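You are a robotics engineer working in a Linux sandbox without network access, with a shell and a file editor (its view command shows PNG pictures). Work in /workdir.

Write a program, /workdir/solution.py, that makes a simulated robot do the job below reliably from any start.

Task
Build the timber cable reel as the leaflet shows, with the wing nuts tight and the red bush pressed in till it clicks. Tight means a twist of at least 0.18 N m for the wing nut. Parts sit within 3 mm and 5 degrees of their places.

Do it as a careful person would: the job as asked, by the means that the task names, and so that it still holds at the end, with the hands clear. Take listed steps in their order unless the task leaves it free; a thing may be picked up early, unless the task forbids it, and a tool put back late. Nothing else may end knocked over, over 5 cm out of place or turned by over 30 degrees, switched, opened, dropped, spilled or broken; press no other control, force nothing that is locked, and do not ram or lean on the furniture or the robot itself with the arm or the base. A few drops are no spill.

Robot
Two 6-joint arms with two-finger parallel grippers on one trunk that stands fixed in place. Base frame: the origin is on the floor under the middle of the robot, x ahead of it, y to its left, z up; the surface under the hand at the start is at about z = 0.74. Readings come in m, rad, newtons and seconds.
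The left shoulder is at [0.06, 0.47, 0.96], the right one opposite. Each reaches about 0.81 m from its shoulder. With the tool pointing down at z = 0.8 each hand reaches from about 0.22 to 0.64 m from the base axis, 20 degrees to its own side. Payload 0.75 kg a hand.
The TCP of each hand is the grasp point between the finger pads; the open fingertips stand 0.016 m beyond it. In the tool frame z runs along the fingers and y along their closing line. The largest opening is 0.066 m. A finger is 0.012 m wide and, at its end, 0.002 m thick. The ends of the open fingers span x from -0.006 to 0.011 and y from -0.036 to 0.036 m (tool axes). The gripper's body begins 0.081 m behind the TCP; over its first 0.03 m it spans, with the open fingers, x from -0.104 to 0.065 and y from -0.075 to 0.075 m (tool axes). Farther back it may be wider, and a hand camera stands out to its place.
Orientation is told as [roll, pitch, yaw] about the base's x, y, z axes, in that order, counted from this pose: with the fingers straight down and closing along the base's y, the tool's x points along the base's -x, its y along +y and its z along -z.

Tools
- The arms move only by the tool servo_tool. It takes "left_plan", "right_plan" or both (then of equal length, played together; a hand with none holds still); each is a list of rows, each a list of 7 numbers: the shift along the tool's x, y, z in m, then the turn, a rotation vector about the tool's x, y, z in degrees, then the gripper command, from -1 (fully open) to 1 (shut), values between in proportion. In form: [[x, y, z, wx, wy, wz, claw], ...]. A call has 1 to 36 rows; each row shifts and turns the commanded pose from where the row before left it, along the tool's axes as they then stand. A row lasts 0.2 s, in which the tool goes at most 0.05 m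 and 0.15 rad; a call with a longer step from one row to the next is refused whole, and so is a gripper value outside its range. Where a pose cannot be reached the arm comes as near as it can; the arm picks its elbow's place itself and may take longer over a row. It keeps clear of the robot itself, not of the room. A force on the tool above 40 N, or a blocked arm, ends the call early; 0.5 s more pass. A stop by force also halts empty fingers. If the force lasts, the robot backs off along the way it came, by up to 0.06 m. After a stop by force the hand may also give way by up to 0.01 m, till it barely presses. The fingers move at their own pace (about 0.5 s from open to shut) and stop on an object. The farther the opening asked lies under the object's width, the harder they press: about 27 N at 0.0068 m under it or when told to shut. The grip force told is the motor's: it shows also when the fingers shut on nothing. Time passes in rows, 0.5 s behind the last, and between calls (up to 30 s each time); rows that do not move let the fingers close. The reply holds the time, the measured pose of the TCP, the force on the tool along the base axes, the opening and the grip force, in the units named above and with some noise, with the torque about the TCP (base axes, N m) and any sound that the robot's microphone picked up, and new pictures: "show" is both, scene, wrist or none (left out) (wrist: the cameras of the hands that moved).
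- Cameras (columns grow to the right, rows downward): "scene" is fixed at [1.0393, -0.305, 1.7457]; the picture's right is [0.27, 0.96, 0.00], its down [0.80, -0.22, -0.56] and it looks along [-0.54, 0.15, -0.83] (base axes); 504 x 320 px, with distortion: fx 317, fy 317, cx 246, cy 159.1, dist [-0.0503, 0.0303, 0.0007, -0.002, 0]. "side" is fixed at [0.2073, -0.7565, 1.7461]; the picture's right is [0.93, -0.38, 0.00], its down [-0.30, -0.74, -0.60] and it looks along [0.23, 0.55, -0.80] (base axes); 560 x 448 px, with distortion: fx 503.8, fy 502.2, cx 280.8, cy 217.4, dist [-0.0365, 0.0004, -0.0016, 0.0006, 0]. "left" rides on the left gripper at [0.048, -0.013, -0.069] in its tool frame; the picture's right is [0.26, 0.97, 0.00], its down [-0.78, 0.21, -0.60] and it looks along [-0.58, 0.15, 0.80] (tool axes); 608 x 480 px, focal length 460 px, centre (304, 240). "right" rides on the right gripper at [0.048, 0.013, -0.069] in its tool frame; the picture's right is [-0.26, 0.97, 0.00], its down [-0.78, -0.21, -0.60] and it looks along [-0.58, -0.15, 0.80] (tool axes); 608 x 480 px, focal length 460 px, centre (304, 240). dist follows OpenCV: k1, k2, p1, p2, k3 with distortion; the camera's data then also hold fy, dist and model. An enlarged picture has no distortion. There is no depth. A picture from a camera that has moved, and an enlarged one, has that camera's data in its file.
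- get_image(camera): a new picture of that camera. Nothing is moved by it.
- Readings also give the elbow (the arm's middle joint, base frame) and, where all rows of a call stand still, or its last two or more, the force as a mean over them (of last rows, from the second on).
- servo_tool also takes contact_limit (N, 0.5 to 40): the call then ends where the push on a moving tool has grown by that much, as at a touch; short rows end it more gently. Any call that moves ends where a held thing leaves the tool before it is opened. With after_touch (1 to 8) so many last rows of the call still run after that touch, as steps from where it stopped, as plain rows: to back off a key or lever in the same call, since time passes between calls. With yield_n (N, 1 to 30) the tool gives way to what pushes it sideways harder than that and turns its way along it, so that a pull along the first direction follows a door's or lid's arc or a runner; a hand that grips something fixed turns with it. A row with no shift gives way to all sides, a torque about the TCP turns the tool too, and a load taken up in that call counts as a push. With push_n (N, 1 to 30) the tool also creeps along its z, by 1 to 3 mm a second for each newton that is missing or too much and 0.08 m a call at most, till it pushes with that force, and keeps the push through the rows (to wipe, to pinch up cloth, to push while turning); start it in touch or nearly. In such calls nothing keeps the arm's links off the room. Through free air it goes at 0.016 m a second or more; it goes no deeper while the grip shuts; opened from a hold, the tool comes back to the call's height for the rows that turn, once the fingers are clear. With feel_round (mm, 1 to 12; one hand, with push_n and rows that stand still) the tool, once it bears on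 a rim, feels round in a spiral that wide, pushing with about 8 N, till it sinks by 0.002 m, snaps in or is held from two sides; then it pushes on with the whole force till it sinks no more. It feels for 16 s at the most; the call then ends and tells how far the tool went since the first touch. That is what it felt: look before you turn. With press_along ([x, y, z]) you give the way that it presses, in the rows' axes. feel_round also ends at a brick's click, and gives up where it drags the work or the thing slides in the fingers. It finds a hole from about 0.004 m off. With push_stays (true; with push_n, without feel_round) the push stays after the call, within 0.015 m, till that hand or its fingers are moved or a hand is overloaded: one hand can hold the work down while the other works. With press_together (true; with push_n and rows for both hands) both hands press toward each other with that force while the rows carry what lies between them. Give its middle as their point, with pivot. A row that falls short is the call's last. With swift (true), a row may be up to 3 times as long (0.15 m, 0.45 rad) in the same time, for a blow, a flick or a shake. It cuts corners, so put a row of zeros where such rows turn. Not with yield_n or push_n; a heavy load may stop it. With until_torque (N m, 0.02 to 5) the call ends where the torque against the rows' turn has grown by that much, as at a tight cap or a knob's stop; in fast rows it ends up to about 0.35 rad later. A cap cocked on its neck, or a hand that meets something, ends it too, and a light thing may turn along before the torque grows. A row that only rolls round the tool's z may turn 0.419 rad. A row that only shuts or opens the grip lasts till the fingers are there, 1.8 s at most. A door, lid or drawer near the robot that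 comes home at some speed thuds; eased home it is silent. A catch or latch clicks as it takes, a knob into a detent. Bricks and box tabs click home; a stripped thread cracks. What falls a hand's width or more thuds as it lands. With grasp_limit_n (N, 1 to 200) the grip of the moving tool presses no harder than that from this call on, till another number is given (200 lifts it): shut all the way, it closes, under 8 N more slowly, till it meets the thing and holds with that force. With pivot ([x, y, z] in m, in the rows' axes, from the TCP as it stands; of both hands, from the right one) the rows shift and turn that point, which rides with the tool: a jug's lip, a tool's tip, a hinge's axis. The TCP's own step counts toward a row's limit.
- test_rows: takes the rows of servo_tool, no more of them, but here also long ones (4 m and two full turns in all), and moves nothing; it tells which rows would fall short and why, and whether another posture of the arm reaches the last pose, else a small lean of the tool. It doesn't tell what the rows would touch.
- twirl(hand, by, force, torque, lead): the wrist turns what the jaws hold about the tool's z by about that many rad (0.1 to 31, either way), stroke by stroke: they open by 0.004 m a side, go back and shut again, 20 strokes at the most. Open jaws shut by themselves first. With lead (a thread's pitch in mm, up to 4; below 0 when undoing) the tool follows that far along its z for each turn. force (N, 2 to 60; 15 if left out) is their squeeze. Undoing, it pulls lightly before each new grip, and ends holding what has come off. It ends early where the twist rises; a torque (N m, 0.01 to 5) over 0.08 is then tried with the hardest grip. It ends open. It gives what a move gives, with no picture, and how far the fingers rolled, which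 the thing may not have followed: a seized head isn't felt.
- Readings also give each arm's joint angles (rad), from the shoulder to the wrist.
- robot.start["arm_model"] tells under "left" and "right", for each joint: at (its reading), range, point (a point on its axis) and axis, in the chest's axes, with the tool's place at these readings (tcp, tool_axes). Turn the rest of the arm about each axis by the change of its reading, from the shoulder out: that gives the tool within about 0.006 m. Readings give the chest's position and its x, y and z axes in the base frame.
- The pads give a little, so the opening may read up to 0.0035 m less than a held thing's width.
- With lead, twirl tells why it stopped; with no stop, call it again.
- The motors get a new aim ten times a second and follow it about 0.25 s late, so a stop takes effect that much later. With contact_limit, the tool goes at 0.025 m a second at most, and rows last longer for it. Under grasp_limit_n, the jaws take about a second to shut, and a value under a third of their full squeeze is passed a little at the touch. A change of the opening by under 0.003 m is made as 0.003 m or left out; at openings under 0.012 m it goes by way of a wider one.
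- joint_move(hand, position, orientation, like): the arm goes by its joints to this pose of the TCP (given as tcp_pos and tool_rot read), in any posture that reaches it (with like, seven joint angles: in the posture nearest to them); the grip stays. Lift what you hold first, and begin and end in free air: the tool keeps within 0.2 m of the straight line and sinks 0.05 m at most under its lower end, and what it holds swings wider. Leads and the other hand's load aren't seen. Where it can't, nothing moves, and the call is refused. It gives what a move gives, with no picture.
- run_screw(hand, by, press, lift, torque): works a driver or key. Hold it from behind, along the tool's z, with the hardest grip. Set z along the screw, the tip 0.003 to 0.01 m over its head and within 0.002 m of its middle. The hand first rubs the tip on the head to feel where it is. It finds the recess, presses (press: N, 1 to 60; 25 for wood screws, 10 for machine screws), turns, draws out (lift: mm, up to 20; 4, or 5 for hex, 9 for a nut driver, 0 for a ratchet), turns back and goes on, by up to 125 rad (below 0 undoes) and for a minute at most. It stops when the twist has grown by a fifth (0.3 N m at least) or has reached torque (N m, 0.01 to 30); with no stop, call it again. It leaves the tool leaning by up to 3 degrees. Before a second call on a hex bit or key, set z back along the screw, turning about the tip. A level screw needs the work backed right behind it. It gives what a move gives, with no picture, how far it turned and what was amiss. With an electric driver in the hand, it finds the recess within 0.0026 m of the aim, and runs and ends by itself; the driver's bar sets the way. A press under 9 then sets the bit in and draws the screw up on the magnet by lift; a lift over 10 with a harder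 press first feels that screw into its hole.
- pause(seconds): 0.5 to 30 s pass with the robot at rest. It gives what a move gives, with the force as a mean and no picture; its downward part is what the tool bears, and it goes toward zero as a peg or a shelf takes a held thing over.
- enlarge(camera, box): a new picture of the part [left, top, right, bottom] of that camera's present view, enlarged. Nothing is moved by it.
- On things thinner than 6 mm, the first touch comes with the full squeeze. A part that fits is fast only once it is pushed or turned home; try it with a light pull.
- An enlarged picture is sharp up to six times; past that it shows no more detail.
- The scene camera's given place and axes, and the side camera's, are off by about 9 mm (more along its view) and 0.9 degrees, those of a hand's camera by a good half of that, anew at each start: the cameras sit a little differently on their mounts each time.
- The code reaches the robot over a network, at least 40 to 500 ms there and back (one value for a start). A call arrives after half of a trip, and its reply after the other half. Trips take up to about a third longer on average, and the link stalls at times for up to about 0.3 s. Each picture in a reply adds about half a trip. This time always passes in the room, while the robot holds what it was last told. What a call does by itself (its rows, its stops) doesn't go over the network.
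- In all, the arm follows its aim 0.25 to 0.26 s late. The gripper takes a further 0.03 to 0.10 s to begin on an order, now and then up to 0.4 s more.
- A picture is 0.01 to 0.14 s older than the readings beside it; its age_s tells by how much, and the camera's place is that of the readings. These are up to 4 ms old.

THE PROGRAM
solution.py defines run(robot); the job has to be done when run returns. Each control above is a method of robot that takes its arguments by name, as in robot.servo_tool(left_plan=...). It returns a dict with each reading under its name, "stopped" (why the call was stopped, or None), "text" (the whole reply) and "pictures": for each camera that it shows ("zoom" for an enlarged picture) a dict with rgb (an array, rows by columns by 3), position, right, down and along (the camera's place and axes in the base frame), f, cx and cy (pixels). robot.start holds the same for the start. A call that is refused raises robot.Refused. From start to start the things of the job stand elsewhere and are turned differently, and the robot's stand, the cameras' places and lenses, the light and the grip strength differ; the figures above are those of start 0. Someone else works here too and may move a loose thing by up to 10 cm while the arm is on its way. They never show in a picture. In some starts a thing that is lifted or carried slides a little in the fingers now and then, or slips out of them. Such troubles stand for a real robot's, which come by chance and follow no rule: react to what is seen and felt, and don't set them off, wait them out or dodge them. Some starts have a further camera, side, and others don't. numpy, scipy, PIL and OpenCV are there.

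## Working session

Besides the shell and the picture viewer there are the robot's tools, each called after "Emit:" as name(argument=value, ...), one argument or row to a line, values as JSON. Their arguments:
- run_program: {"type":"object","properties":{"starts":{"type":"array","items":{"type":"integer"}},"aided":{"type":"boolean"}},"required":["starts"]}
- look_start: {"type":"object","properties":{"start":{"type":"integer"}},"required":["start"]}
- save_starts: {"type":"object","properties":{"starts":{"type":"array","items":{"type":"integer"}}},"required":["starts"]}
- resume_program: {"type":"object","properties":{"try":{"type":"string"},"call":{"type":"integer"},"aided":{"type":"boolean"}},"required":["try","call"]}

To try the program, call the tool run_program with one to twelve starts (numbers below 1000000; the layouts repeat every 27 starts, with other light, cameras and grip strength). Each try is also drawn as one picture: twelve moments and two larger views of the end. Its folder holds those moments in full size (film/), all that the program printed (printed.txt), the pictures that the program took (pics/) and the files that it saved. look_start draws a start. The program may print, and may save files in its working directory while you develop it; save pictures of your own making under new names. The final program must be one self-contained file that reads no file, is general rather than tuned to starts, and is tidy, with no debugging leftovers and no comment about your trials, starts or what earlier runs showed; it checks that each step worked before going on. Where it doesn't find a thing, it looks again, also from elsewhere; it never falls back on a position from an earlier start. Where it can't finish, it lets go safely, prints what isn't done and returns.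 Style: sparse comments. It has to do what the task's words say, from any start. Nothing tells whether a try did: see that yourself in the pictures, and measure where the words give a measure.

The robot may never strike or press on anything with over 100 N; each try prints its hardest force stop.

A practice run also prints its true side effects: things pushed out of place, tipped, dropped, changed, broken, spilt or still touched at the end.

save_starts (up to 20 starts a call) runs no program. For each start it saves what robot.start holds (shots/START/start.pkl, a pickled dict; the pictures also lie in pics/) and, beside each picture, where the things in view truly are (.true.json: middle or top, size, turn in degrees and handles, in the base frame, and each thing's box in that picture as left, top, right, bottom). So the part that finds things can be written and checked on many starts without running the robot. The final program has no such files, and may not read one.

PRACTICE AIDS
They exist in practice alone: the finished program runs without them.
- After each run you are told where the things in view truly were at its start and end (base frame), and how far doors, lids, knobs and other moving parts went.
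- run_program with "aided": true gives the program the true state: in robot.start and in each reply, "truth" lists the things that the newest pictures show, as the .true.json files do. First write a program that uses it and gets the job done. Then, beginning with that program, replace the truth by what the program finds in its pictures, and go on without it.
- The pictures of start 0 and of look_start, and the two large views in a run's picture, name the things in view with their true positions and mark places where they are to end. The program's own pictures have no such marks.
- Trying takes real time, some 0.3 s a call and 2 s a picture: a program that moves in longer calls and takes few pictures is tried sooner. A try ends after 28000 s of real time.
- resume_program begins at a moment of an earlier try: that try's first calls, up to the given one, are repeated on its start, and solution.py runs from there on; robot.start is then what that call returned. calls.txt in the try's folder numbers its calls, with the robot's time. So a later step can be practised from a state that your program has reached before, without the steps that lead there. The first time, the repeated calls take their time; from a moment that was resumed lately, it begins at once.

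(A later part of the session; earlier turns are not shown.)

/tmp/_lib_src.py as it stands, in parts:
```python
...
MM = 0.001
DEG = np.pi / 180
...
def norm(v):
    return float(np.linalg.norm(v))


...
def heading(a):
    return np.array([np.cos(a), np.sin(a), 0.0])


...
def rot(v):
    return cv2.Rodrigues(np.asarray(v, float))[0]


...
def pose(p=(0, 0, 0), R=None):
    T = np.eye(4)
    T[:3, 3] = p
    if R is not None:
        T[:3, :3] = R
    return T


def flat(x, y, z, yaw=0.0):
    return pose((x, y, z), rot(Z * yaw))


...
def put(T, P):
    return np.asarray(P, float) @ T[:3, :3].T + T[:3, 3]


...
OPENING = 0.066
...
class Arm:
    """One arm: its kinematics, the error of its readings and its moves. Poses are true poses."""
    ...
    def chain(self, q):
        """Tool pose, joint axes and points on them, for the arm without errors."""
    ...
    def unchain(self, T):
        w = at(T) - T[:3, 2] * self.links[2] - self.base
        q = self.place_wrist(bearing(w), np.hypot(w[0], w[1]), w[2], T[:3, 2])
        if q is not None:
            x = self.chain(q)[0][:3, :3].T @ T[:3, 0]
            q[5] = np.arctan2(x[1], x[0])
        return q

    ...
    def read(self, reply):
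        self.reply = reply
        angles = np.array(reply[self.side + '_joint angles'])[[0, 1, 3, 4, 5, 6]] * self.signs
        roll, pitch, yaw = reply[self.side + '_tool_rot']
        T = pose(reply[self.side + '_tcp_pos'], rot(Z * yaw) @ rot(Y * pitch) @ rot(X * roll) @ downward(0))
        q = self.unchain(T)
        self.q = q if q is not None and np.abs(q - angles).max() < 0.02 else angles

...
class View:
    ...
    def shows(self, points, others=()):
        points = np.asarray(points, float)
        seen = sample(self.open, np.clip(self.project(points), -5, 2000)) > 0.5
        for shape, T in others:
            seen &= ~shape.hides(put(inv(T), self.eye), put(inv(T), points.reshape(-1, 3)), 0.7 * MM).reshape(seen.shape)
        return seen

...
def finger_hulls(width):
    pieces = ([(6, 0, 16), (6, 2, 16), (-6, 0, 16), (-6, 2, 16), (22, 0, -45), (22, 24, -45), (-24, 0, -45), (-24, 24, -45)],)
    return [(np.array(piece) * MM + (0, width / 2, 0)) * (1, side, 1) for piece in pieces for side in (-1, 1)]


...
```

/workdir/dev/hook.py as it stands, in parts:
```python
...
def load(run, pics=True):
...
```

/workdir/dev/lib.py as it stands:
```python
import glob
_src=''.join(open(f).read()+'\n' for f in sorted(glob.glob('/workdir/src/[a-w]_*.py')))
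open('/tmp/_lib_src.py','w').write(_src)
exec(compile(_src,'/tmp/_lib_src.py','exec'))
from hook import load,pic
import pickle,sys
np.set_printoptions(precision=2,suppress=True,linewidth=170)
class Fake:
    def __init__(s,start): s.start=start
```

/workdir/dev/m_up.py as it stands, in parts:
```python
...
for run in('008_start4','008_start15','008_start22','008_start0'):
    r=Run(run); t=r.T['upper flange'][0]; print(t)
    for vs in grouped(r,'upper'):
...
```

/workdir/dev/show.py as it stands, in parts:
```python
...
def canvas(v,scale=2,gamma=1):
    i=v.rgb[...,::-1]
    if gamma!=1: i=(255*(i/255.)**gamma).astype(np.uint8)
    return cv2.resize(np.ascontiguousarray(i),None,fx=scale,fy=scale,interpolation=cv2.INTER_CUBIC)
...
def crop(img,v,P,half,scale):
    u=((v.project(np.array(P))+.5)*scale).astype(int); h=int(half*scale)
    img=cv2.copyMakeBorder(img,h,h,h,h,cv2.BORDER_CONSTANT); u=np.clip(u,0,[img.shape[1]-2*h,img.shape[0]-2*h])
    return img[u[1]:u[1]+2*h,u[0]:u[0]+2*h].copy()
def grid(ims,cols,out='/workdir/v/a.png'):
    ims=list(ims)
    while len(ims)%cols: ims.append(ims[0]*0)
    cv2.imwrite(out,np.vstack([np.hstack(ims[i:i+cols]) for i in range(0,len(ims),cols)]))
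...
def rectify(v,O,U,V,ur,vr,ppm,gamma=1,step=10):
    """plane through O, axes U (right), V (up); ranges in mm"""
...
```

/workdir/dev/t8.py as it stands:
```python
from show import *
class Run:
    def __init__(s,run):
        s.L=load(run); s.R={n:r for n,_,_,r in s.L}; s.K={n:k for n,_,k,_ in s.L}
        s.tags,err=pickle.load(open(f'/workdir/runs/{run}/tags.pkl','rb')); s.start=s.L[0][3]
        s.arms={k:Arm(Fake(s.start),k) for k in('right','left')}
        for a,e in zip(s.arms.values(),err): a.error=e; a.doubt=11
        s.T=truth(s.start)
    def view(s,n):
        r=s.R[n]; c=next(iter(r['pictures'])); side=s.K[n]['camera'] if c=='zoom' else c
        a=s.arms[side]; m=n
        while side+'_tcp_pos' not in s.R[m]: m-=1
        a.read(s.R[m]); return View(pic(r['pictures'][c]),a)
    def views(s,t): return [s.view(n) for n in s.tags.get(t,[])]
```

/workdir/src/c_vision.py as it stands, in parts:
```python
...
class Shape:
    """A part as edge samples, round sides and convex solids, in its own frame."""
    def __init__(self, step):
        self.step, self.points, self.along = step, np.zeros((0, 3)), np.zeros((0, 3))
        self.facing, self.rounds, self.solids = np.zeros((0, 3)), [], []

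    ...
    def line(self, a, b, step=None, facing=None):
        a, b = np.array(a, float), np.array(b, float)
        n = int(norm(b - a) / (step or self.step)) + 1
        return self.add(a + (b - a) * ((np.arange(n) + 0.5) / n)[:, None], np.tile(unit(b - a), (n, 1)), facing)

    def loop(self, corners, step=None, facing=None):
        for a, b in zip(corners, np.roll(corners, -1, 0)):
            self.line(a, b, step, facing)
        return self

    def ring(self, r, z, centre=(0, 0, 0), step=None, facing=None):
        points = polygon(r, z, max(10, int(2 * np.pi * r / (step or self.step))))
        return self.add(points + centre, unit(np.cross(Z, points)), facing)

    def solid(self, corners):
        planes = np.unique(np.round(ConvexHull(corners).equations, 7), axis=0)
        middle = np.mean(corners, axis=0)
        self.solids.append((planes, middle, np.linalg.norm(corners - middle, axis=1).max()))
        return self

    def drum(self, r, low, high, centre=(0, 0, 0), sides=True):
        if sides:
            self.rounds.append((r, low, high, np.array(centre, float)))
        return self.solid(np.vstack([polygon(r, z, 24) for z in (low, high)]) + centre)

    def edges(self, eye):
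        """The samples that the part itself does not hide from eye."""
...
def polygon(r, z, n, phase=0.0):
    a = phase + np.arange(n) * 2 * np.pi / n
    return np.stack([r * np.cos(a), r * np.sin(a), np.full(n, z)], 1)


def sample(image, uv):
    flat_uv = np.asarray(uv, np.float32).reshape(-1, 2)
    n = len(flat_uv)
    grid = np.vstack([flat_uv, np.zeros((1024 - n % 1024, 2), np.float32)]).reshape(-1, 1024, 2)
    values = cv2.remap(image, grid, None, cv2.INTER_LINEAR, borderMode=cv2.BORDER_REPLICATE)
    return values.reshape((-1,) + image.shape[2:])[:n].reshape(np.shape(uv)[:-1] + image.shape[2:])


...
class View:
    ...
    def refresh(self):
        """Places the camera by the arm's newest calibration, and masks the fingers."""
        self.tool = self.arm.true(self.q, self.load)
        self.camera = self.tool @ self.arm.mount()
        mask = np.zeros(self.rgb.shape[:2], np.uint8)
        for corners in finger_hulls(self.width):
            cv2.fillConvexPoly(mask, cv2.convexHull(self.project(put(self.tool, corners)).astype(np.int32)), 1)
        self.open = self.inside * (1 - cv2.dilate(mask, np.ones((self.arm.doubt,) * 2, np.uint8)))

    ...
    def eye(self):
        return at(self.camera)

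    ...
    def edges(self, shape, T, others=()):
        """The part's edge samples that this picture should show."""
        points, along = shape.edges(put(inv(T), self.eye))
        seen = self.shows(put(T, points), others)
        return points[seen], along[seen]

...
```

View /workdir/v/a.png

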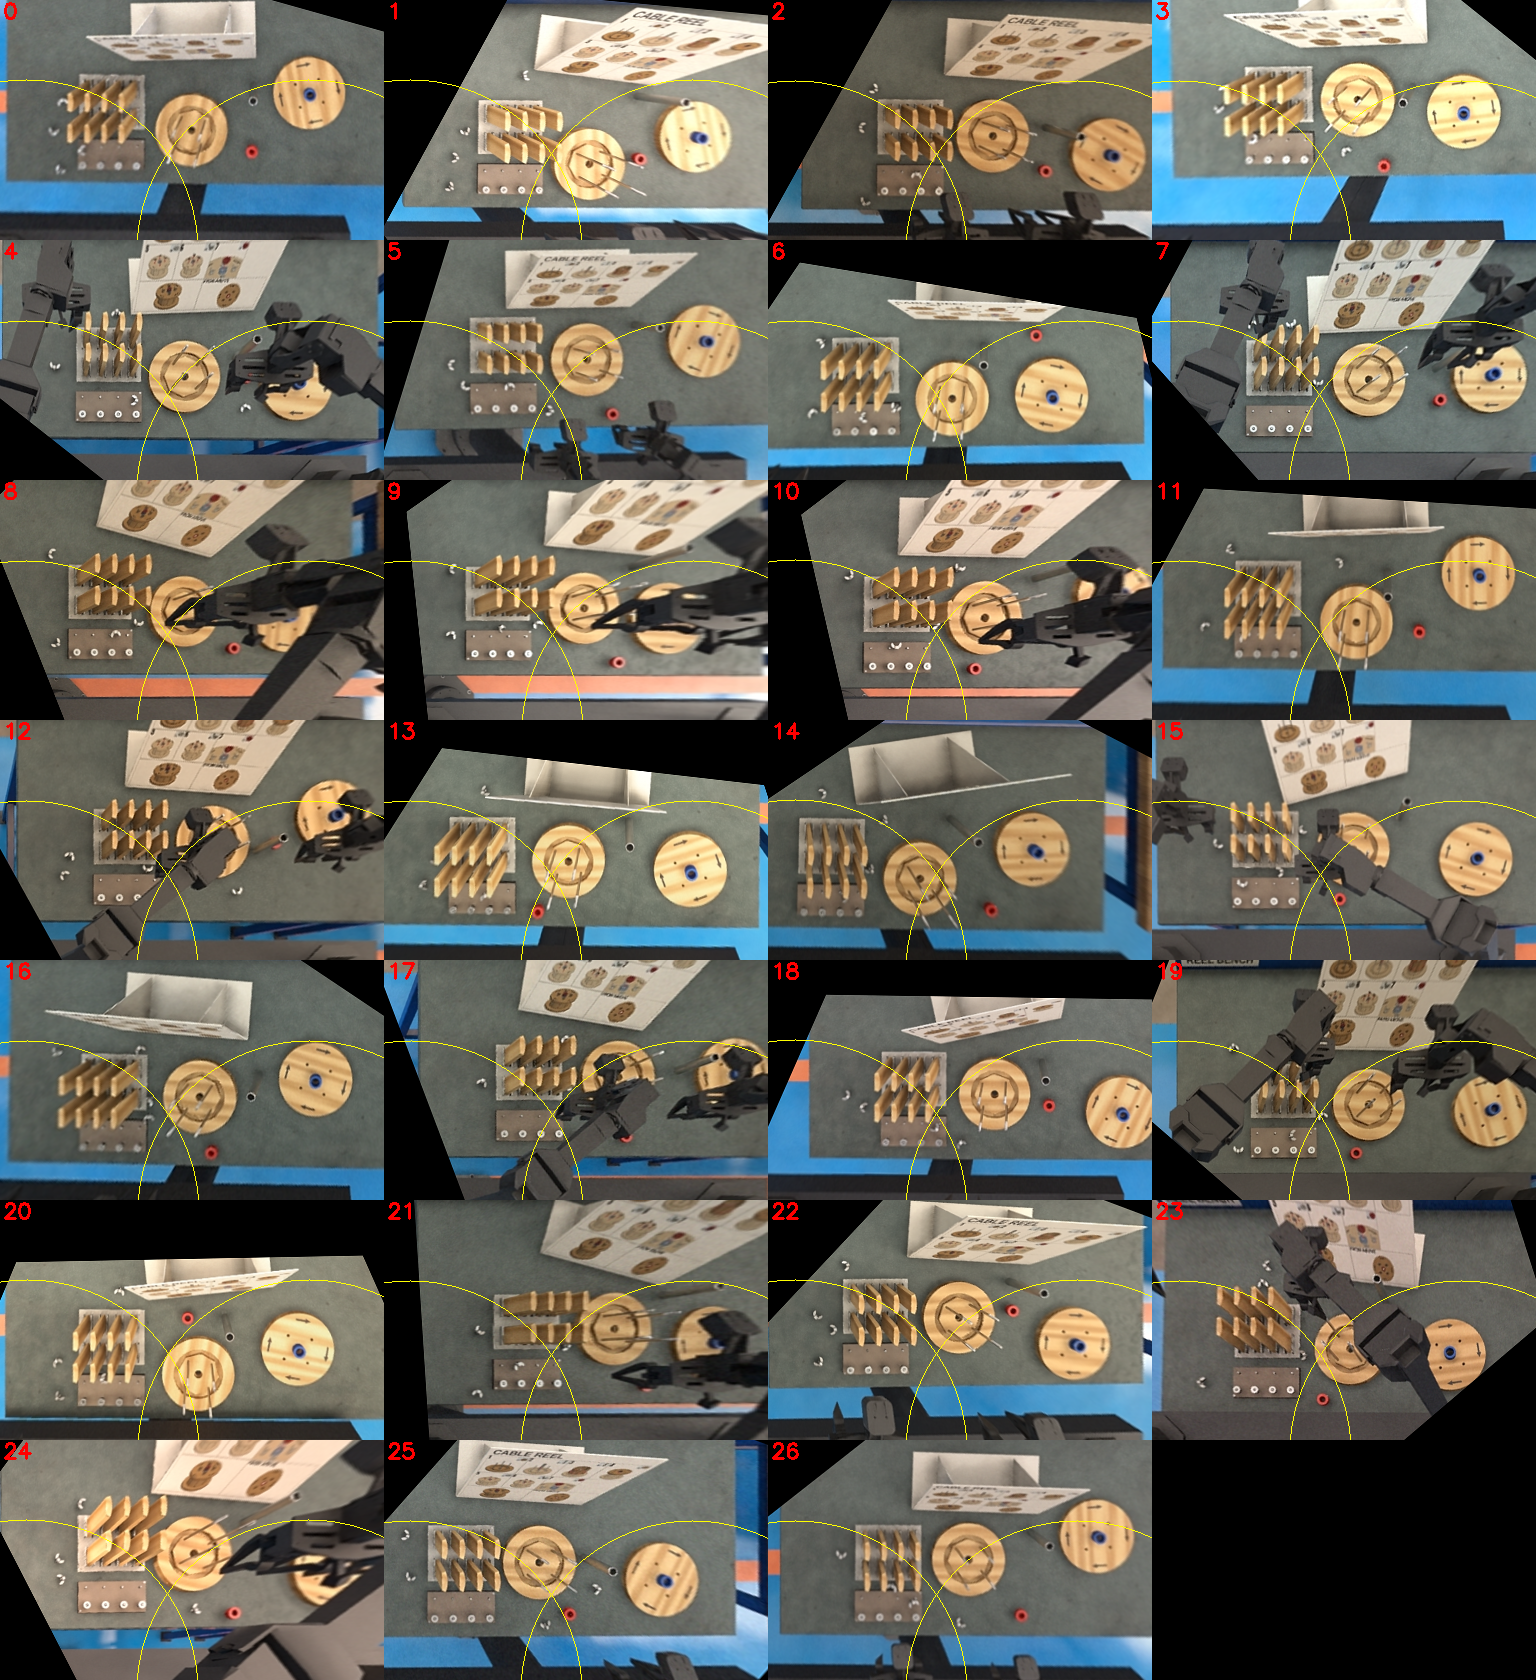

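```bash
cd /workdir/dev && cat cmd3.py; cat ../src/x_fric.py; python3 - <<'E'
from t8 import *
L=load('008_start4')
for n,name,k,r in L[-12:-2]:
    print(n,name,{a:(len(b) if 'plan' in a else b) for a,b in k.items()}); 
print(L[-8][3]['text']); print(L[-8][3].keys())
st=L[0][3]; print(st['arm_model']['right']['range']); a=Arm(Fake(st),'right'); print(a.links,a.base,a.rest)
E
```

```text
from show import *
for run,side in(('009_start22','right'),('009_start4','left')):
    L=load(run)
    a=Arm(Fake(L[0][3]),side); D=a.chain(a.q)[0]; rec=[]
    for n,name,k,r in L[1:]:
        if side+'_plan' in k:
            for row in k[side+'_plan']: D=D@pose(row[:3],rot(np.array(row[3:6])*DEG))
        a.read(r); rec.append((a.unchain(D),a.q))
    rec=np.array(rec[2:])*1e3; rec-=rec[0,0]
    for j in range(6): print('j',j,' '.join('%d'%round(x) for x in (rec[:70,0,j]-rec[:70,1,j])))
    for j,s in((2,slice(70,98)),(4,slice(98,126))): print('solo',j,' '.join('%d'%round(x) for x in (rec[s,0,j]-rec[s,1,j])),'| other',' '.join('%d'%round(x) for x in rec[s,1,6-j]))
    print(np.round(np.diff([l[3]['clock'] for l in L[3:12]]),2))

import sys,pickle; sys.path.insert(0,'/workdir/dev')
from hook import Logged
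def run(robot):
    robot=Logged(robot)
    a=Arm(robot,'right'); b=Arm(robot,'left')
    out=[]
    for s in(a,b):
        s.travel(pose((.42,-.2*s.mirror,.98),downward(.5*s.mirror)),rest=2)
    st={s:[s.q+s.slack,s.q+s.slack] for s in(a,b)}
    def go(tag,offs):
        k={}
        for s in(a,b):
            q0,c=st[s]; rows=[]
            for o in offs:
                d=gap(inv(s.chain(c)[0])@s.chain(q0+o*1e-3)[0],np.eye(4)); c=q0+o*1e-3; rows.append([float(x) for x in np.r_[d[:3],d[3:]/DEG,-1]])
            st[s][1]=c; k[s.side+'_plan']=rows
        r=robot.servo_tool(**k)
        for s in(a,b): s.read(r); out.append((tag,s.side,(st[s][1]-st[s][0])*1e3,(s.q-st[s][0])*1e3))
    one=np.ones(6)
    for n,v in((8,4),(2,20)):
        for rep in range(14):
            sg=1 if rep%2 else -1
            go('slow%d'%v,[one*sg*20,one*sg*40,one*sg*45]+[one*sg*v*k for k in range(n,-1,-1)])
    B=np.array([3,15,6,5,5,5.])
    for rep in range(14):
        sg=1 if rep%2 else -1
        go('dither',[one*sg*20,one*sg*40,one*sg*45]+[B*sg*(-1)**k*m for k,m in enumerate((2,2,1.8,1.6,1.4,1.2,1,.7,.4,0))])
    B2=np.array([6,0,9,9,9,9.])
    for rep in range(14):
        sg=1 if rep%2 else -1
        go('dither2',[one*sg*20,one*sg*40,one*sg*45]+[B2*sg*(-1)**k*m for k,m in enumerate((1.5,1.2,1,.8,.6,.4,0))])
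    for i in range(8): go('still',[one*0])
    for i in range(12): go('tiny',[one*.05*(i%2)])
    pickle.dump(out,open('fr.pkl','wb'))
149 servo_tool {'right_plan': 1}
150 servo_tool {'right_plan': 1}
151 servo_tool {'right_plan': 1}
152 servo_tool {'right_plan': 1, 'show': 'wrist'}
153 servo_tool {'right_plan': 1}
154 servo_tool {'right_plan': 1, 'show': 'wrist'}
155 servo_tool {'right_plan': 7}
156 servo_tool {'right_plan': 1, 'show': 'wrist'}
157 servo_tool {'right_plan': 1}
158 servo_tool {'right_plan': 5}
clock: 289.5
left_tcp_pos: [0.2741, 0.4668, 1.0446]
left_tool_rot: [-0.033, -0.002, -0.033]
left_contact_force: [-0.8, 0.3, 1.3]
left_mean force: [0.0, -0.26, 1.2]
left_wrist_torque: [0.04, -0.05, 0.0]
left_width: 0.0659
left_grasp_force: 0.0
left_joint angles: [-0.017, -0.48, 0.0, 2.082, 0.033, 1.541, -0.052]
left_elbow: [-0.0259, 0.4691, 1.2541]
right_tcp_pos: [0.4142, -0.1064, 0.822]
right_tool_rot: [0.01, -0.01, 0.819]
right_contact_force: [4.2, 4.8, -0.3]
right_mean force: [4.24, 4.66, -1.34]
right_wrist_torque: [-0.05, 0.16, -0.06]
right_width: 0.007
right_grasp_force: 30.7
right_joint angles: [0.794, 0.688, 0.0, 1.339, 0.012, 1.105, -0.03]
right_elbow: [0.226, -0.301, 1.1539]
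right joints allow a turn about the tool's z of: [2.967, -2.967]
chest position: [0.0001, 0.0001, 0.9601]
chest axes: [[1.0, 0.0, -0.0001], [0.0, 1.0, 0.0], [0.0001, 0.0, 1.0]]
dict_keys(['stopped', 'text', 'clock', 'left_tcp_pos', 'left_tool_rot', 'left_contact_force', 'left_mean force', 'left_wrist_torque', 'left_width', 'left_grasp_force', 'left_joint angles', 'left_elbow', 'right_tcp_pos', 'right_tool_rot', 'right_contact_force', 'right_mean force', 'right_wrist_torque', 'right_width', 'right_grasp_force', 'right_joint angles', 'right_elbow', "right joints allow a turn about the tool's z of", 'chest position', 'chest axes', 'truth', 'pictures'])
[[-3.05433, 3.05433], [-1.81514, 1.22173], [0.0, 0.0], [0.03491, 3.10669], [-3.05433, 3.05433], [-1.8326, 2.19911], [-3.05433, 3.05433]]
[0.30588648221194736, 0.30004416341598783, 0.19971802622697835] [ 0.06 -0.47  0.96] 1.3748832546825134
```

```bash
cd /workdir/dev && cat > cmd4.py <<'E'
from show import *
for run,side in((sys.argv[1],sys.argv[2]),):
    L=load(run)
    a=Arm(Fake(L[0][3]),side); D=a.chain(a.q)[0]
    for n,name,k,r in L[1:]:
        if side+'_plan' in k:
            for row in k[side+'_plan']: D=D@pose(row[:3],rot(np.array(row[3:6])*DEG))
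            a.read(r); q=a.unchain(D)
            if len(k[side+'_plan'])>1 or n>140: print(n,len(k[side+'_plan']),np.round((q-a.q)*1e3) if q is not None else None,r['stopped'])
E
python3 cmd4.py 008_start4 right
```

```text
2 14 [ -2. -14.   5.   6.  -0.  -9.] None
3 14 [ 5. -7. 10. -8. -9.  3.] None
4 6 [  9. -16.   9.  -9. -19.   1.] None
5 11 [  5.  11. -23. -11.   7.   7.] None
6 24 [ -0. -13.   1.  -3.  -1.  -7.] None
7 15 [ 4.  6. -9. -8. -6.  1.] None
8 18 [-0.  2.  2. -2. -4. -1.] None
9 12 [  3. -15.  -9.   1.   2. -11.] None
10 29 [ -2. -14.  -5.   2.  -2.   3.] None
11 7 [ 4.  1. -2. -7. -8.  4.] None
12 7 [  7. -33.  14. -12.  -6.   2.] None
13 8 [  6.  -4.  -3. -10.   7.   6.] None
14 11 [ 20.  -7.  -3. -17.   2.  21.] None
15 7 [ 10.   1. -20. -19.  10.   4.] None
16 7 [ 37.  -1.   1. -22.   0.  27.] None
32 20 [-0. 14. -8. -4.  6.  3.] None
41 26 [  5.  -5.  13.  -6. -15.  -3.] None
50 21 [  3. -24.   3.  -5.  -3.   2.] None
59 13 [  6. -22.   9. -10. -10.   5.] None
65 15 [  4.  10. -10. -11.   1.   9.] None
71 25 [  7.   7.  -1. -13.  -6.   1.] None
77 11 [  8.  10.  -5. -18.   1.  16.] None
84 16 [  8.  12.  -9. -19.  -1.  19.] None
91 26 [  4.   6.   3. -14. -11.   3.] None
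98 14 [ 22.  -4.  -8. -20.   7.  18.] None
134 13 [  2.  18. -25.  -4.  10.   0.] None
136 8 [ -2.  -9. -10.  -1.  -1.  -3.] None
138 8 [ -3. -14.   3.   1.  -7.  -6.] None
140 8 [ -0. -19.   8.  -0.  -7.  -1.] None
142 8 [  2. -12.  -5.  -2.  -1.  -7.] None
145 23 [ 1. 11.  2. -4. -3.  7.] None
146 5 [  5.  12.   1. -10.  -0.   9.] None
147 1 [  4.   8.   0. -11.   1.   6.] None
148 1 [  2. -16.   1.  -7.  -5.   2.] None
149 1 [ -1. -20.   1.  -7.  -3.   5.] None
150 1 [ -1. -23.   1. -12.  -2.  -0.] None
151 1 [ -1. -20.   0. -11.  -7.  -1.] None
152 1 [ -1. -20.   0. -11.  -7.  -1.] None
153 1 [ -1. -19.   0.  -9.  -7.   0.] None
154 1 [ -1. -19.   0.  -9.  -7.   0.] None
155 7 [ -2. -24.   2.  -5.  -4.   5.] None
156 1 [ -2. -23.   0.  -5.  -3.   5.] None
157 1 [ -2. -13.  -1.  -8.  -3.   8.] None
158 5 [ -1. -13.  -9.  -8.   1.   8.] None
159 1 [ -1. -14.  -7.  -8.  -1.   8.] None
160 15 [ 17.  -2.   0. -17.   0.  24.] None
```

```bash
cd /workdir/dev && cat > m_rack.py <<'E'
from meas import *
r=Run('008_start4'); S=np.array([t['centre'] for t in r.T['stave']]); W=np.array([t['centre'] for t in r.T['thick washer']]); print(S,W)
c=S.mean(0)+(-.0045,.002,0)
vs=[v for v in r.views('survey') if v.arm.side=='left']
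ims=[rectify(v,np.array([c[0],c[1],.748]),-Y,X,(-140,140),(-230,110),2.2,.8,step=20) for v in (vs[0],vs[3],r.views('stave')[0])]
grid(ims,3)
E
python3 m_rack.py
```

```text
[[0.48 0.11 0.8 ]
 [0.48 0.16 0.8 ]
 [0.48 0.21 0.8 ]
 [0.48 0.26 0.8 ]
 [0.58 0.11 0.8 ]
 [0.58 0.16 0.8 ]
 [0.58 0.21 0.8 ]
 [0.58 0.26 0.8 ]] [[0.33 0.1  0.76]
 [0.33 0.15 0.76]
 [0.33 0.21 0.76]
 [0.33 0.28 0.76]]
```

View /workdir/v/a.png

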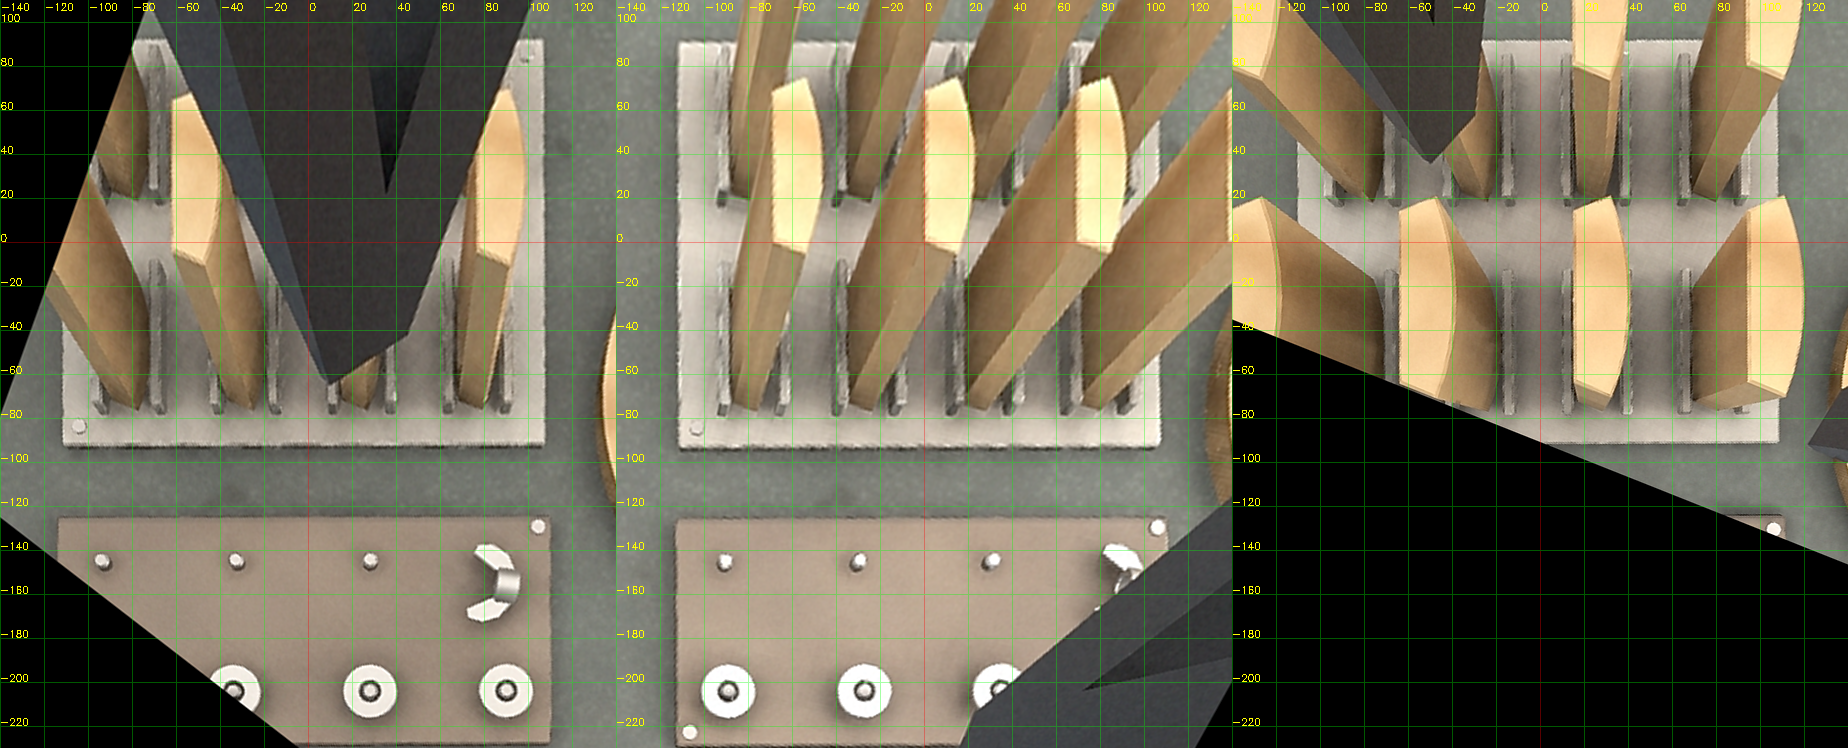

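```bash
cd /workdir/dev && cat > m_rack2.py <<'E'
from meas import *
ims=[]
for run,p in(('008_start4',(.379,.097,.756)),('008_start15',None),('008_start22',None)):
    r=Run(run); W=np.array([t['centre'] for t in r.T['thick washer']]); print(W.round(3))
    w=W[np.argsort(W[:,1])]
    p={'008_start4':w[0]+(.048,0,0),'008_start15':w[3]+(.048,0,0),'008_start22':w[1]+(.05,.02,0)}[run]
    c=[]
    for tag in('washer','stave','survey','cal'):
        for v in r.views(tag):
            if v.arm.side=='left' and v.shows([p])[0]: c.append((norm(v.eye-p),v))
    c.sort(key=lambda x:x[0])
    ims+=[cv2.resize(crop(canvas(v,6),v,p,int(16/d),6),(450,450)) for d,v in c[:4]]
grid(ims,4)
E
python3 m_rack2.py
```

```text
[[0.33 0.1  0.76]
 [0.33 0.15 0.76]
 [0.33 0.21 0.76]
 [0.33 0.28 0.76]]
[[0.28 0.1  0.76]
 [0.28 0.15 0.76]
 [0.28 0.21 0.76]
 [0.28 0.28 0.76]]
[[0.33 0.1  0.76]
 [0.33 0.15 0.76]
 [0.33 0.21 0.76]
 [0.33 0.28 0.76]]
```

View /workdir/v/a.png

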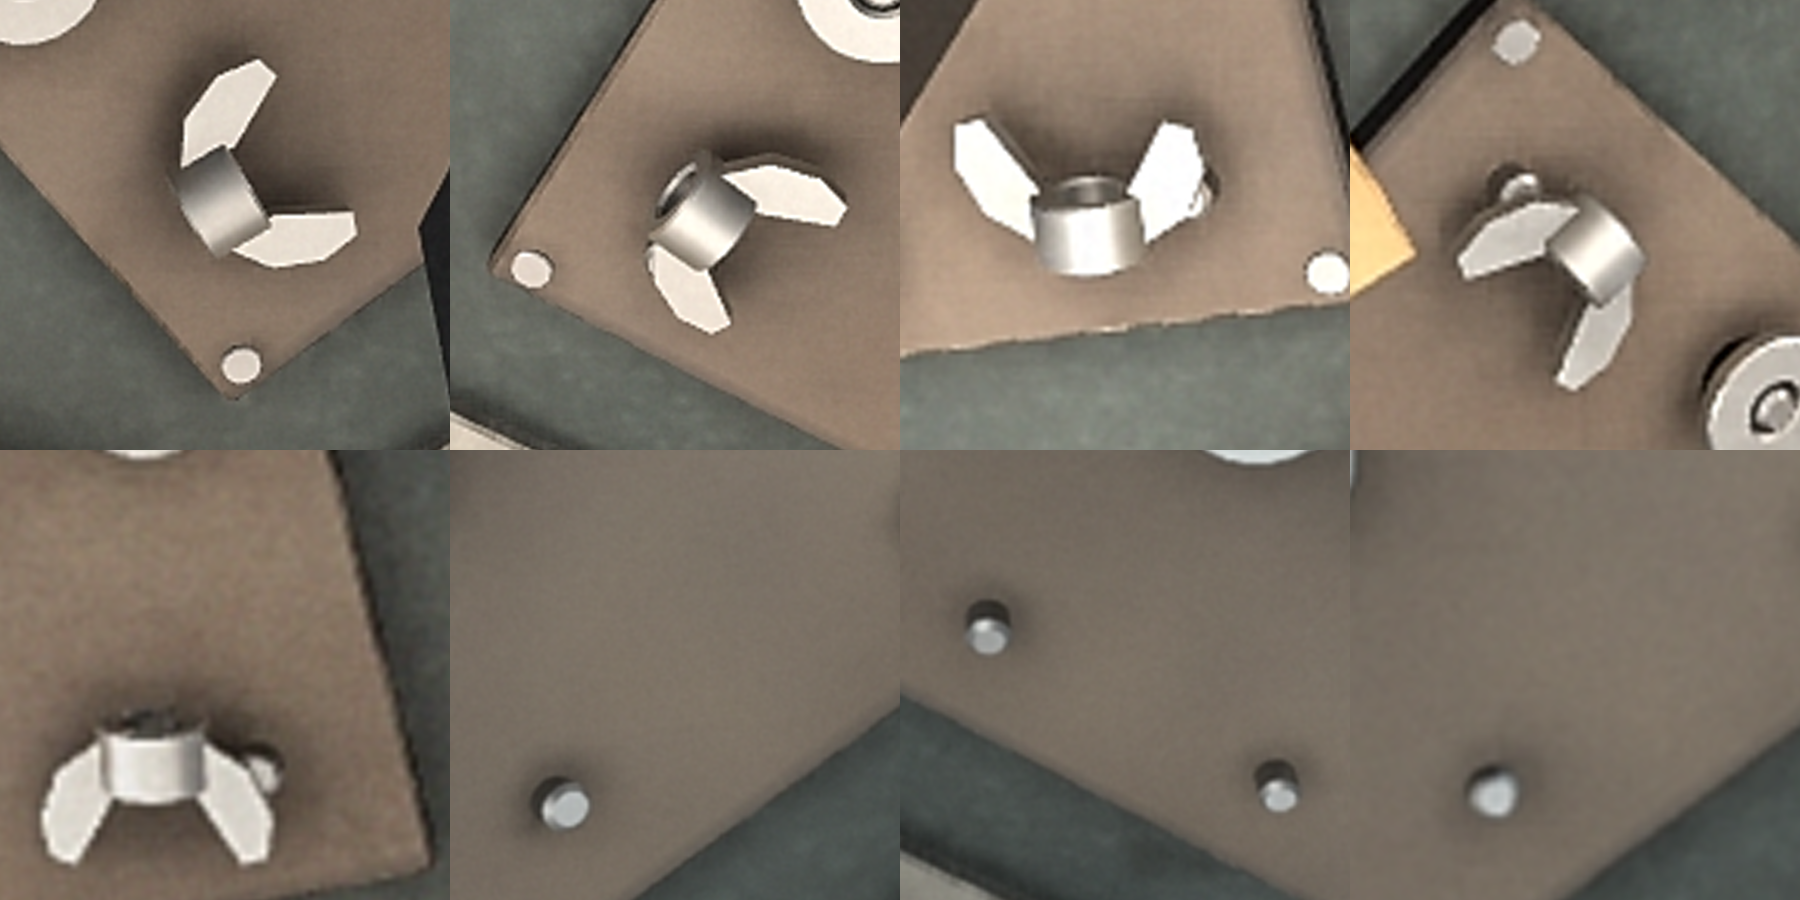

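```bash
cd /workdir && python3 - <<'E'
import re
p='src/c_vision.py'; s=open(p).read()
s=s.replace("self.facing, self.rounds, self.solids = np.zeros((0, 3)), [], []","self.facing, self.rounds, self.solids, self.hulls = np.zeros((0, 3)), [], [], []")
s=s.replace("""        self.solids.append((planes, middle, np.linalg.norm(corners - middle, axis=1).max()))
        return self
""","""        self.solids.append((planes, middle, np.linalg.norm(corners - middle, axis=1).max()))
        return self.bulk(corners)

    def bulk(self, corners):
        \"\"\"A convex piece that is in the hand's way but hides no edges.\"\"\"
        self.hulls.append(np.asarray(corners))
        return self
""")
s=s.replace("return self.solid(np.vstack([polygon(r, z, 24) for z in (low, high)]) + centre)","return self.solid(cylinder(r, low, high) + centre)")
s=s.replace("""def sample(image, uv):""","""def cylinder(r, low, high):
    return np.vstack([polygon(r, z, 24 if r < 0.05 else 48) for z in (low, high)])


def box(xs, ys, zs):
    return np.array([(x, y, z) for x in xs for y in ys for z in zs]) * MM


def sample(image, uv):""")
s=s.replace("for corners in finger_hulls(self.width):","for corners in fingers(FINGER, self.width):")
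open(p,'w').write(s)
E
cat > src/d_parts.py <<'E'


# ---------------------------------------------------------------- the hand

TIP, PAD = 15.7 * MM, 4 * MM
KNUCKLE = np.array([(-32, 0, -45), (-32, 11, -45), (21, 0, -45), (21, 28, -45)]) * MM
FINGERTIP = box((-0.85, 8.7), (0, 1.65), (15.7,))
FINGER = np.vstack([FINGERTIP, KNUCKLE])


def fingers(points, width):
    return [(points + Y * width / 2) * (1, side, 1) for side in (-1, 1)]


def skin(corners, step):
    """Points on the faces of a convex body."""
    found = []
    for a, b, c in corners[ConvexHull(corners).simplices]:
        n = int(max(norm(b - a), norm(c - a), norm(c - b)) / step * 1.5) + 1
        found += [a + (b - a) * i / n + (c - a) * j / n for i in range(n + 1) for j in range(n + 1 - i)]
    found = np.vstack([corners, found])
    return found[np.union1d(np.arange(len(corners)), np.unique(np.round(found / step), axis=0, return_index=True)[1])]


FINGER_SKIN = skin(FINGER, 4 * MM)
PALM_SKIN = np.vstack([skin(piece, 12 * MM) for piece in (
    box((-27, 17), (-75, 75), (-75, -105)), box((38, 64), (-36, 36), (-68, -100)),
    box((-112, -30), (-30, 30), (-96, -145)), cylinder(42 * MM, -0.24, -0.1))])
KNUCKLE_SKIN = skin(box((-28, 21), (0, 24), (-45, -75)), 10 * MM)


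class Grasp:
    """The tool's pose on a part, with the pads on contact and the fingertips bite beyond it."""

    def __init__(self, contact, closing, pointing, width, bite, room=6 * MM, cost=0.0, aside=0.0):
        R = np.stack([np.cross(closing, pointing), closing, pointing], 1)
        self.T = pose(contact - R @ (PAD + aside, 0, TIP - bite), R)
        self.contact, self.width, self.cost = np.asarray(contact, float), width, cost
        self.opening = min(width + 2 * room, OPENING)
        self.tilt = float(np.arccos(np.clip(-pointing[2], -1, 1)))


def fan(closings, tilts):
    """Closing and pointing directions, leaning from straight down about the closing line."""
    return [(n, rot(n * tilt * DEG) @ -Z, tilt * DEG) for n in closings for tilt in tilts]


AROUND = [heading(a) for a in np.arange(0, 360, 30) * DEG]


# ---------------------------------------------------------------- the parts (origins at their feet)

PLY, FLOOR, ROD_TOP = 16 * MM, 7 * MM, 126 * MM
DECK = 114 * MM
RIM_RADIUS = 120.25 * MM
RODS = polygon(56 * MM, 0, 4, np.pi / 4)


class Rest:
    """A way to lie on a flat top, with the outline seen from above at that level."""

    def __init__(self, T, level, outlines, span=0, step=15):
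        self.T, self.level, self.yaws = T, level, np.arange(0, span or 1, step) * DEG
        self.outline = Shape(max(1.2 * MM, np.ptp(outlines[0][:, 0]) / 60))
        for corners in outlines:
            self.outline.loop(corners * (1, 1, 0))


class Kind:
    def __init__(self, name, count, shape, colour, weight, rests, grasps, is_round=False):
        self.name, self.count, self.shape, self.colour, self.weight = name, count, shape, colour, weight
        self.rests, self.grasps, self.is_round = rests, grasps, is_round
        corners = np.vstack(shape.hulls)
        self.middle = (corners.min(0) + corners.max(0)) / 2
        self.radius = float(np.linalg.norm(corners - self.middle, axis=1).max())
        self.skin = np.vstack([skin(hull, max(8 * MM, self.radius / 6)) for hull in shape.hulls])


def annulus(outer, inner):
    return [polygon(outer, 0, 24), polygon(inner, 0, 16)[::-1]]


def oblong(length, width):
    return [np.array([(1, 1, 0), (-1, 1, 0), (-1, -1, 0), (1, -1, 0)]) * (length, width, 0) / 2]


def octagon(apothem, z):
    return polygon(apothem / np.cos(np.pi / 8), z, 8)


def rod_end(shape, rod, low, top):
    return shape.ring(2.8 * MM, top, rod, 1.2 * MM).drum(3.9 * MM, low, top - 3 * MM, rod).bulk(
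        cylinder(4 * MM, low, top) + rod)


def lower_flange():
    shape = Shape(7 * MM).ring(RIM_RADIUS, PLY, step=4 * MM).ring(83.3 * MM, PLY).loop(octagon(61.9 * MM, PLY))
    shape.ring(81.4 * MM, 13.8 * MM, facing=(-1, 0.7)).ring(81.4 * MM, FLOOR, facing=(-1, -0.15))
    shape.loop(octagon(63.8 * MM, 13.8 * MM), facing=(1, 0.7)).loop(octagon(63.8 * MM, FLOOR), facing=(1, -0.15))
    shape.ring(14.5 * MM, PLY, step=4 * MM).ring(10.4 * MM, FLOOR, step=4 * MM, facing=(-1, 0))
    for rod in RODS:
        rod_end(shape, rod, 99 * MM, ROD_TOP).drum(3.9 * MM, PLY, 99 * MM, rod, sides=False)
    return shape.bulk(cylinder(RIM_RADIUS, 0, PLY))


def upper_flange():
    shape = Shape(3 * MM).ring(RIM_RADIUS, PLY, step=5 * MM).ring(RIM_RADIUS, 0.3 * MM, step=8 * MM, facing=(1, -0.1))
    shape.ring(20 * MM, 31.6 * MM).ring(13.25 * MM, 31.6 * MM).ring(20 * MM, PLY, facing=(1, -0.1))
    arrow = np.array([(-24, 99.8), (8, 99.8), (8, 105), (26, 97), (8, 89), (8, 94.2), (-24, 94.2)])
    for k, rod in enumerate(RODS):
        shape.ring(4.6 * MM, PLY, rod, 1.5 * MM)
        shape.loop(put(flat(0, 0, PLY, k * np.pi / 2), np.c_[arrow, np.zeros(7)] * MM), 6 * MM)
    shape.drum(20 * MM, PLY, 31.6 * MM).drum(RIM_RADIUS, 0, PLY, sides=False)
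    grasps = [Grasp(Z * 25 * MM, n, a, 40 * MM, 6.5 * MM - 5 * MM * abs(tilt), 9 * MM)
              for n, a, tilt in fan(AROUND, (0, -15, 15, 30))]
    return Kind('upper flange', 1, shape, 'wood', 3.5, [Rest(np.eye(4), PLY, [polygon(RIM_RADIUS, 0, 48)])], grasps)


def tube():
    length = 114 * MM
    shape = Shape(5 * MM).drum(12.9 * MM, 0, length).ring(12.9 * MM, 0.7 * MM, step=3 * MM, facing=(1, -0.1))
    for z, up in ((length, 1), (0, -1)):
        shape.ring(12.2 * MM, z, step=2 * MM, facing=(0, up)).ring(10.4 * MM, z, step=2 * MM, facing=(0, up))
    rests = [Rest(np.eye(4), length, annulus(12.2 * MM, 10.4 * MM)),
             Rest(pose((-length / 2, 0, 13 * MM), rot(Y * np.pi / 2)), 13 * MM, oblong(length, 24 * MM), 180, 5)]
    grasps = [Grasp(Z * (length - 12 * MM), n, a, 26 * MM, 8 * MM, 8 * MM)
              for n, a, _ in fan(AROUND, (0, -15, 15, -30, 30, -45, 45, -60, 60, -75, 75))]
    return Kind('tube', 1, shape, 'steel', 1.0, rests, grasps, True)


def stave_profile(inset, z):
    a = np.linspace(-1, 1, 9) * np.arcsin((29.9 * MM - 1.2 * inset) / (81.5 * MM - inset))
    back = [heading(b) * (81.5 * MM - inset) - X * 73.4 * MM for b in a]
    face = [np.array([inset - 8.1 * MM, side * (25.65 * MM - 0.67 * inset), 0]) for side in (1, -1)]
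    return np.array(back + face) + Z * z


def stave():
    """Its x points out of the reel, through the rounded back."""
    top, shoulder, foot = stave_profile(0.65 * MM, 0.1), stave_profile(0, 98.4 * MM), stave_profile(0, 1.2 * MM)
    shape = Shape(4 * MM).loop(top, 2.5 * MM, (-1, -0.45)).loop(shoulder, 2.5 * MM, (1, 0.45))
    shape.loop(foot, facing=(1, 0)).solid(np.vstack([top, shoulder, stave_profile(0, 0)]))
    for k in (0, 8, 9, 10):
        shape.line(foot[k], shoulder[k])
    rests = [Rest(np.eye(4), 99 * MM, [shoulder], 360, 8)]
    for side, level, width in ((-1, 10.5 * MM, 60 * MM), (1, 16 * MM, 52 * MM)):
        T = pose((-side * 0.05, 0, 8.1 * MM), rot(Y * side * np.pi / 2))
        rests.append(Rest(T, level, oblong(0.1, width), 180, 5))
    grasps = [Grasp(Z * 89 * MM, n, a, 16.2 * MM, 7 * MM) for n, a, _ in fan((X, -X), range(-75, 76, 15))]
    grasps += [Grasp((2 * MM, 0, 80 * MM), n, a, 59.7 * MM, 3 * MM, cost=1.5)
               for n, a, tilt in fan((Y, -Y), range(-90, 91, 15)) if abs(tilt) > 0.7]
    return Kind('stave', 8, shape, 'wood', 0.4, rests, grasps)


def washer():
    shape = Shape(1.5 * MM).ring(11.7 * MM, 4 * MM).ring(5.15 * MM, 4 * MM).drum(12 * MM, 0, 4 * MM, sides=False)
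    shape.ring(12 * MM, 0.3 * MM, step=3 * MM, facing=(1, -0.1))
    grasps = [Grasp(Z * 2 * MM, n, a, 24 * MM, (2 - 1.8 * abs(np.sin(tilt))) / np.cos(tilt) * MM,
                    aside=3 * MM * np.sign(tilt)) for n, a, tilt in fan(AROUND, (0, -15, 15, -30, 30, 40))]
    return Kind('washer', 4, shape, 'steel', 0.1, [Rest(np.eye(4), 4 * MM, annulus(11.7 * MM, 5.15 * MM))], grasps, True)


def wing_nut():
    """Its x runs along the wings."""
    wing = np.array([(7.7, 2.7), (14, 7), (17, 14), (16, 20), (12.4, 21), (5.8, 10)]) * MM
    shape = Shape(1.6 * MM).ring(7.9 * MM, 0.5 * MM).ring(7.9 * MM, 9.5 * MM).drum(7.9 * MM, 0, 10 * MM)
    shape.ring(5.1 * MM, 10 * MM, facing=(0, 1)).ring(5.1 * MM, 0, facing=(0, -1))
    for side in (-1, 1):
        faces = [np.c_[side * wing[:, 0], np.full(6, y), wing[:, 1]] for y in (-1.75 * MM, 1.75 * MM)]
        shape.solid(np.vstack(faces))
        for face in faces:
            for a, b in zip(face, face[1:]):
                shape.line(a, b)
    half = np.c_[np.vstack([(7.9 * MM, 0), wing]) - (0, 10.5 * MM), np.zeros(7)]
    lying = pose((0, -10.5 * MM, 8 * MM), rot(-X * np.pi / 2))
    rests = [Rest(np.eye(4), 10 * MM, annulus(7.7 * MM, 5.1 * MM), 180),
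             Rest(lying, 10 * MM, [np.vstack([half, half[::-1] * (-1, 1, 1)])], 360, 12)]
    grasps = [Grasp(Z * 14.5 * MM, n, a, 34 * MM, bite * MM, 5 * MM, cost) for bite, cost in ((4.5, 0), (1.5, 1))
              for n, a, _ in fan((X, -X), range(-105, 106, 15))]
    return Kind('wing nut', 4, shape, 'steel', 0.1, rests, grasps)


def bush():
    top = 14.5 * MM
    shape = Shape(2.5 * MM).ring(19.2 * MM, top).ring(10 * MM, top, facing=(0, 1)).drum(19.2 * MM, 7.5 * MM, top)
    shape.ring(19.2 * MM, 7.5 * MM, facing=(1, -0.1)).drum(12.8 * MM, 0, 7.5 * MM, sides=False)
    grasps = [Grasp(Z * 11.5 * MM, n, a, 38.4 * MM, 3 * MM, 7 * MM) for n, a, _ in fan(AROUND, (0, -15, 15, -30, 30, 45))]
    return Kind('bush', 1, shape, 'red', 0.1, [Rest(np.eye(4), top, annulus(19.2 * MM, 10 * MM))], grasps, True)


RIM = Shape(5 * MM).ring(RIM_RADIUS, PLY)
OUTLINE = Shape(5 * MM).ring(RIM_RADIUS, PLY, facing=(-1, 0)).ring(RIM_RADIUS, 0.5 * MM, facing=(1, 0))
LOWER = lower_flange()
KINDS = TUBE, STAVE, UPPER, WASHER, NUT, BUSH = tube(), stave(), upper_flange(), washer(), wing_nut(), bush()
E
cd dev && cat > t_f.py <<'E'
import time; t=time.time()
from t8 import *
print(time.time()-t,len(FINGER_SKIN),len(PALM_SKIN),len(KNUCKLE_SKIN),[(k.name,len(k.skin),len(k.grasps),len(k.shape.points)) for k in KINDS])
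r=Run('008_start4'); ims=[]
for v in r.views('cal')[2:6]+r.views('cal')[10:12]:
    i=canvas(v,1,.6); i[v.open<.5]=i[v.open<.5]*.7+(60,0,0); ims.append(i)
grid(ims,3)
E
python3 t_f.py
```

```text
1.0349318981170654 411 780 78 [('tube', 138, 132, 167), ('stave', 195, 38, 253), ('upper flange', 324, 48, 522), ('washer', 49, 72, 95), ('wing nut', 76, 60, 206), ('bush', 128, 72, 121)]
```

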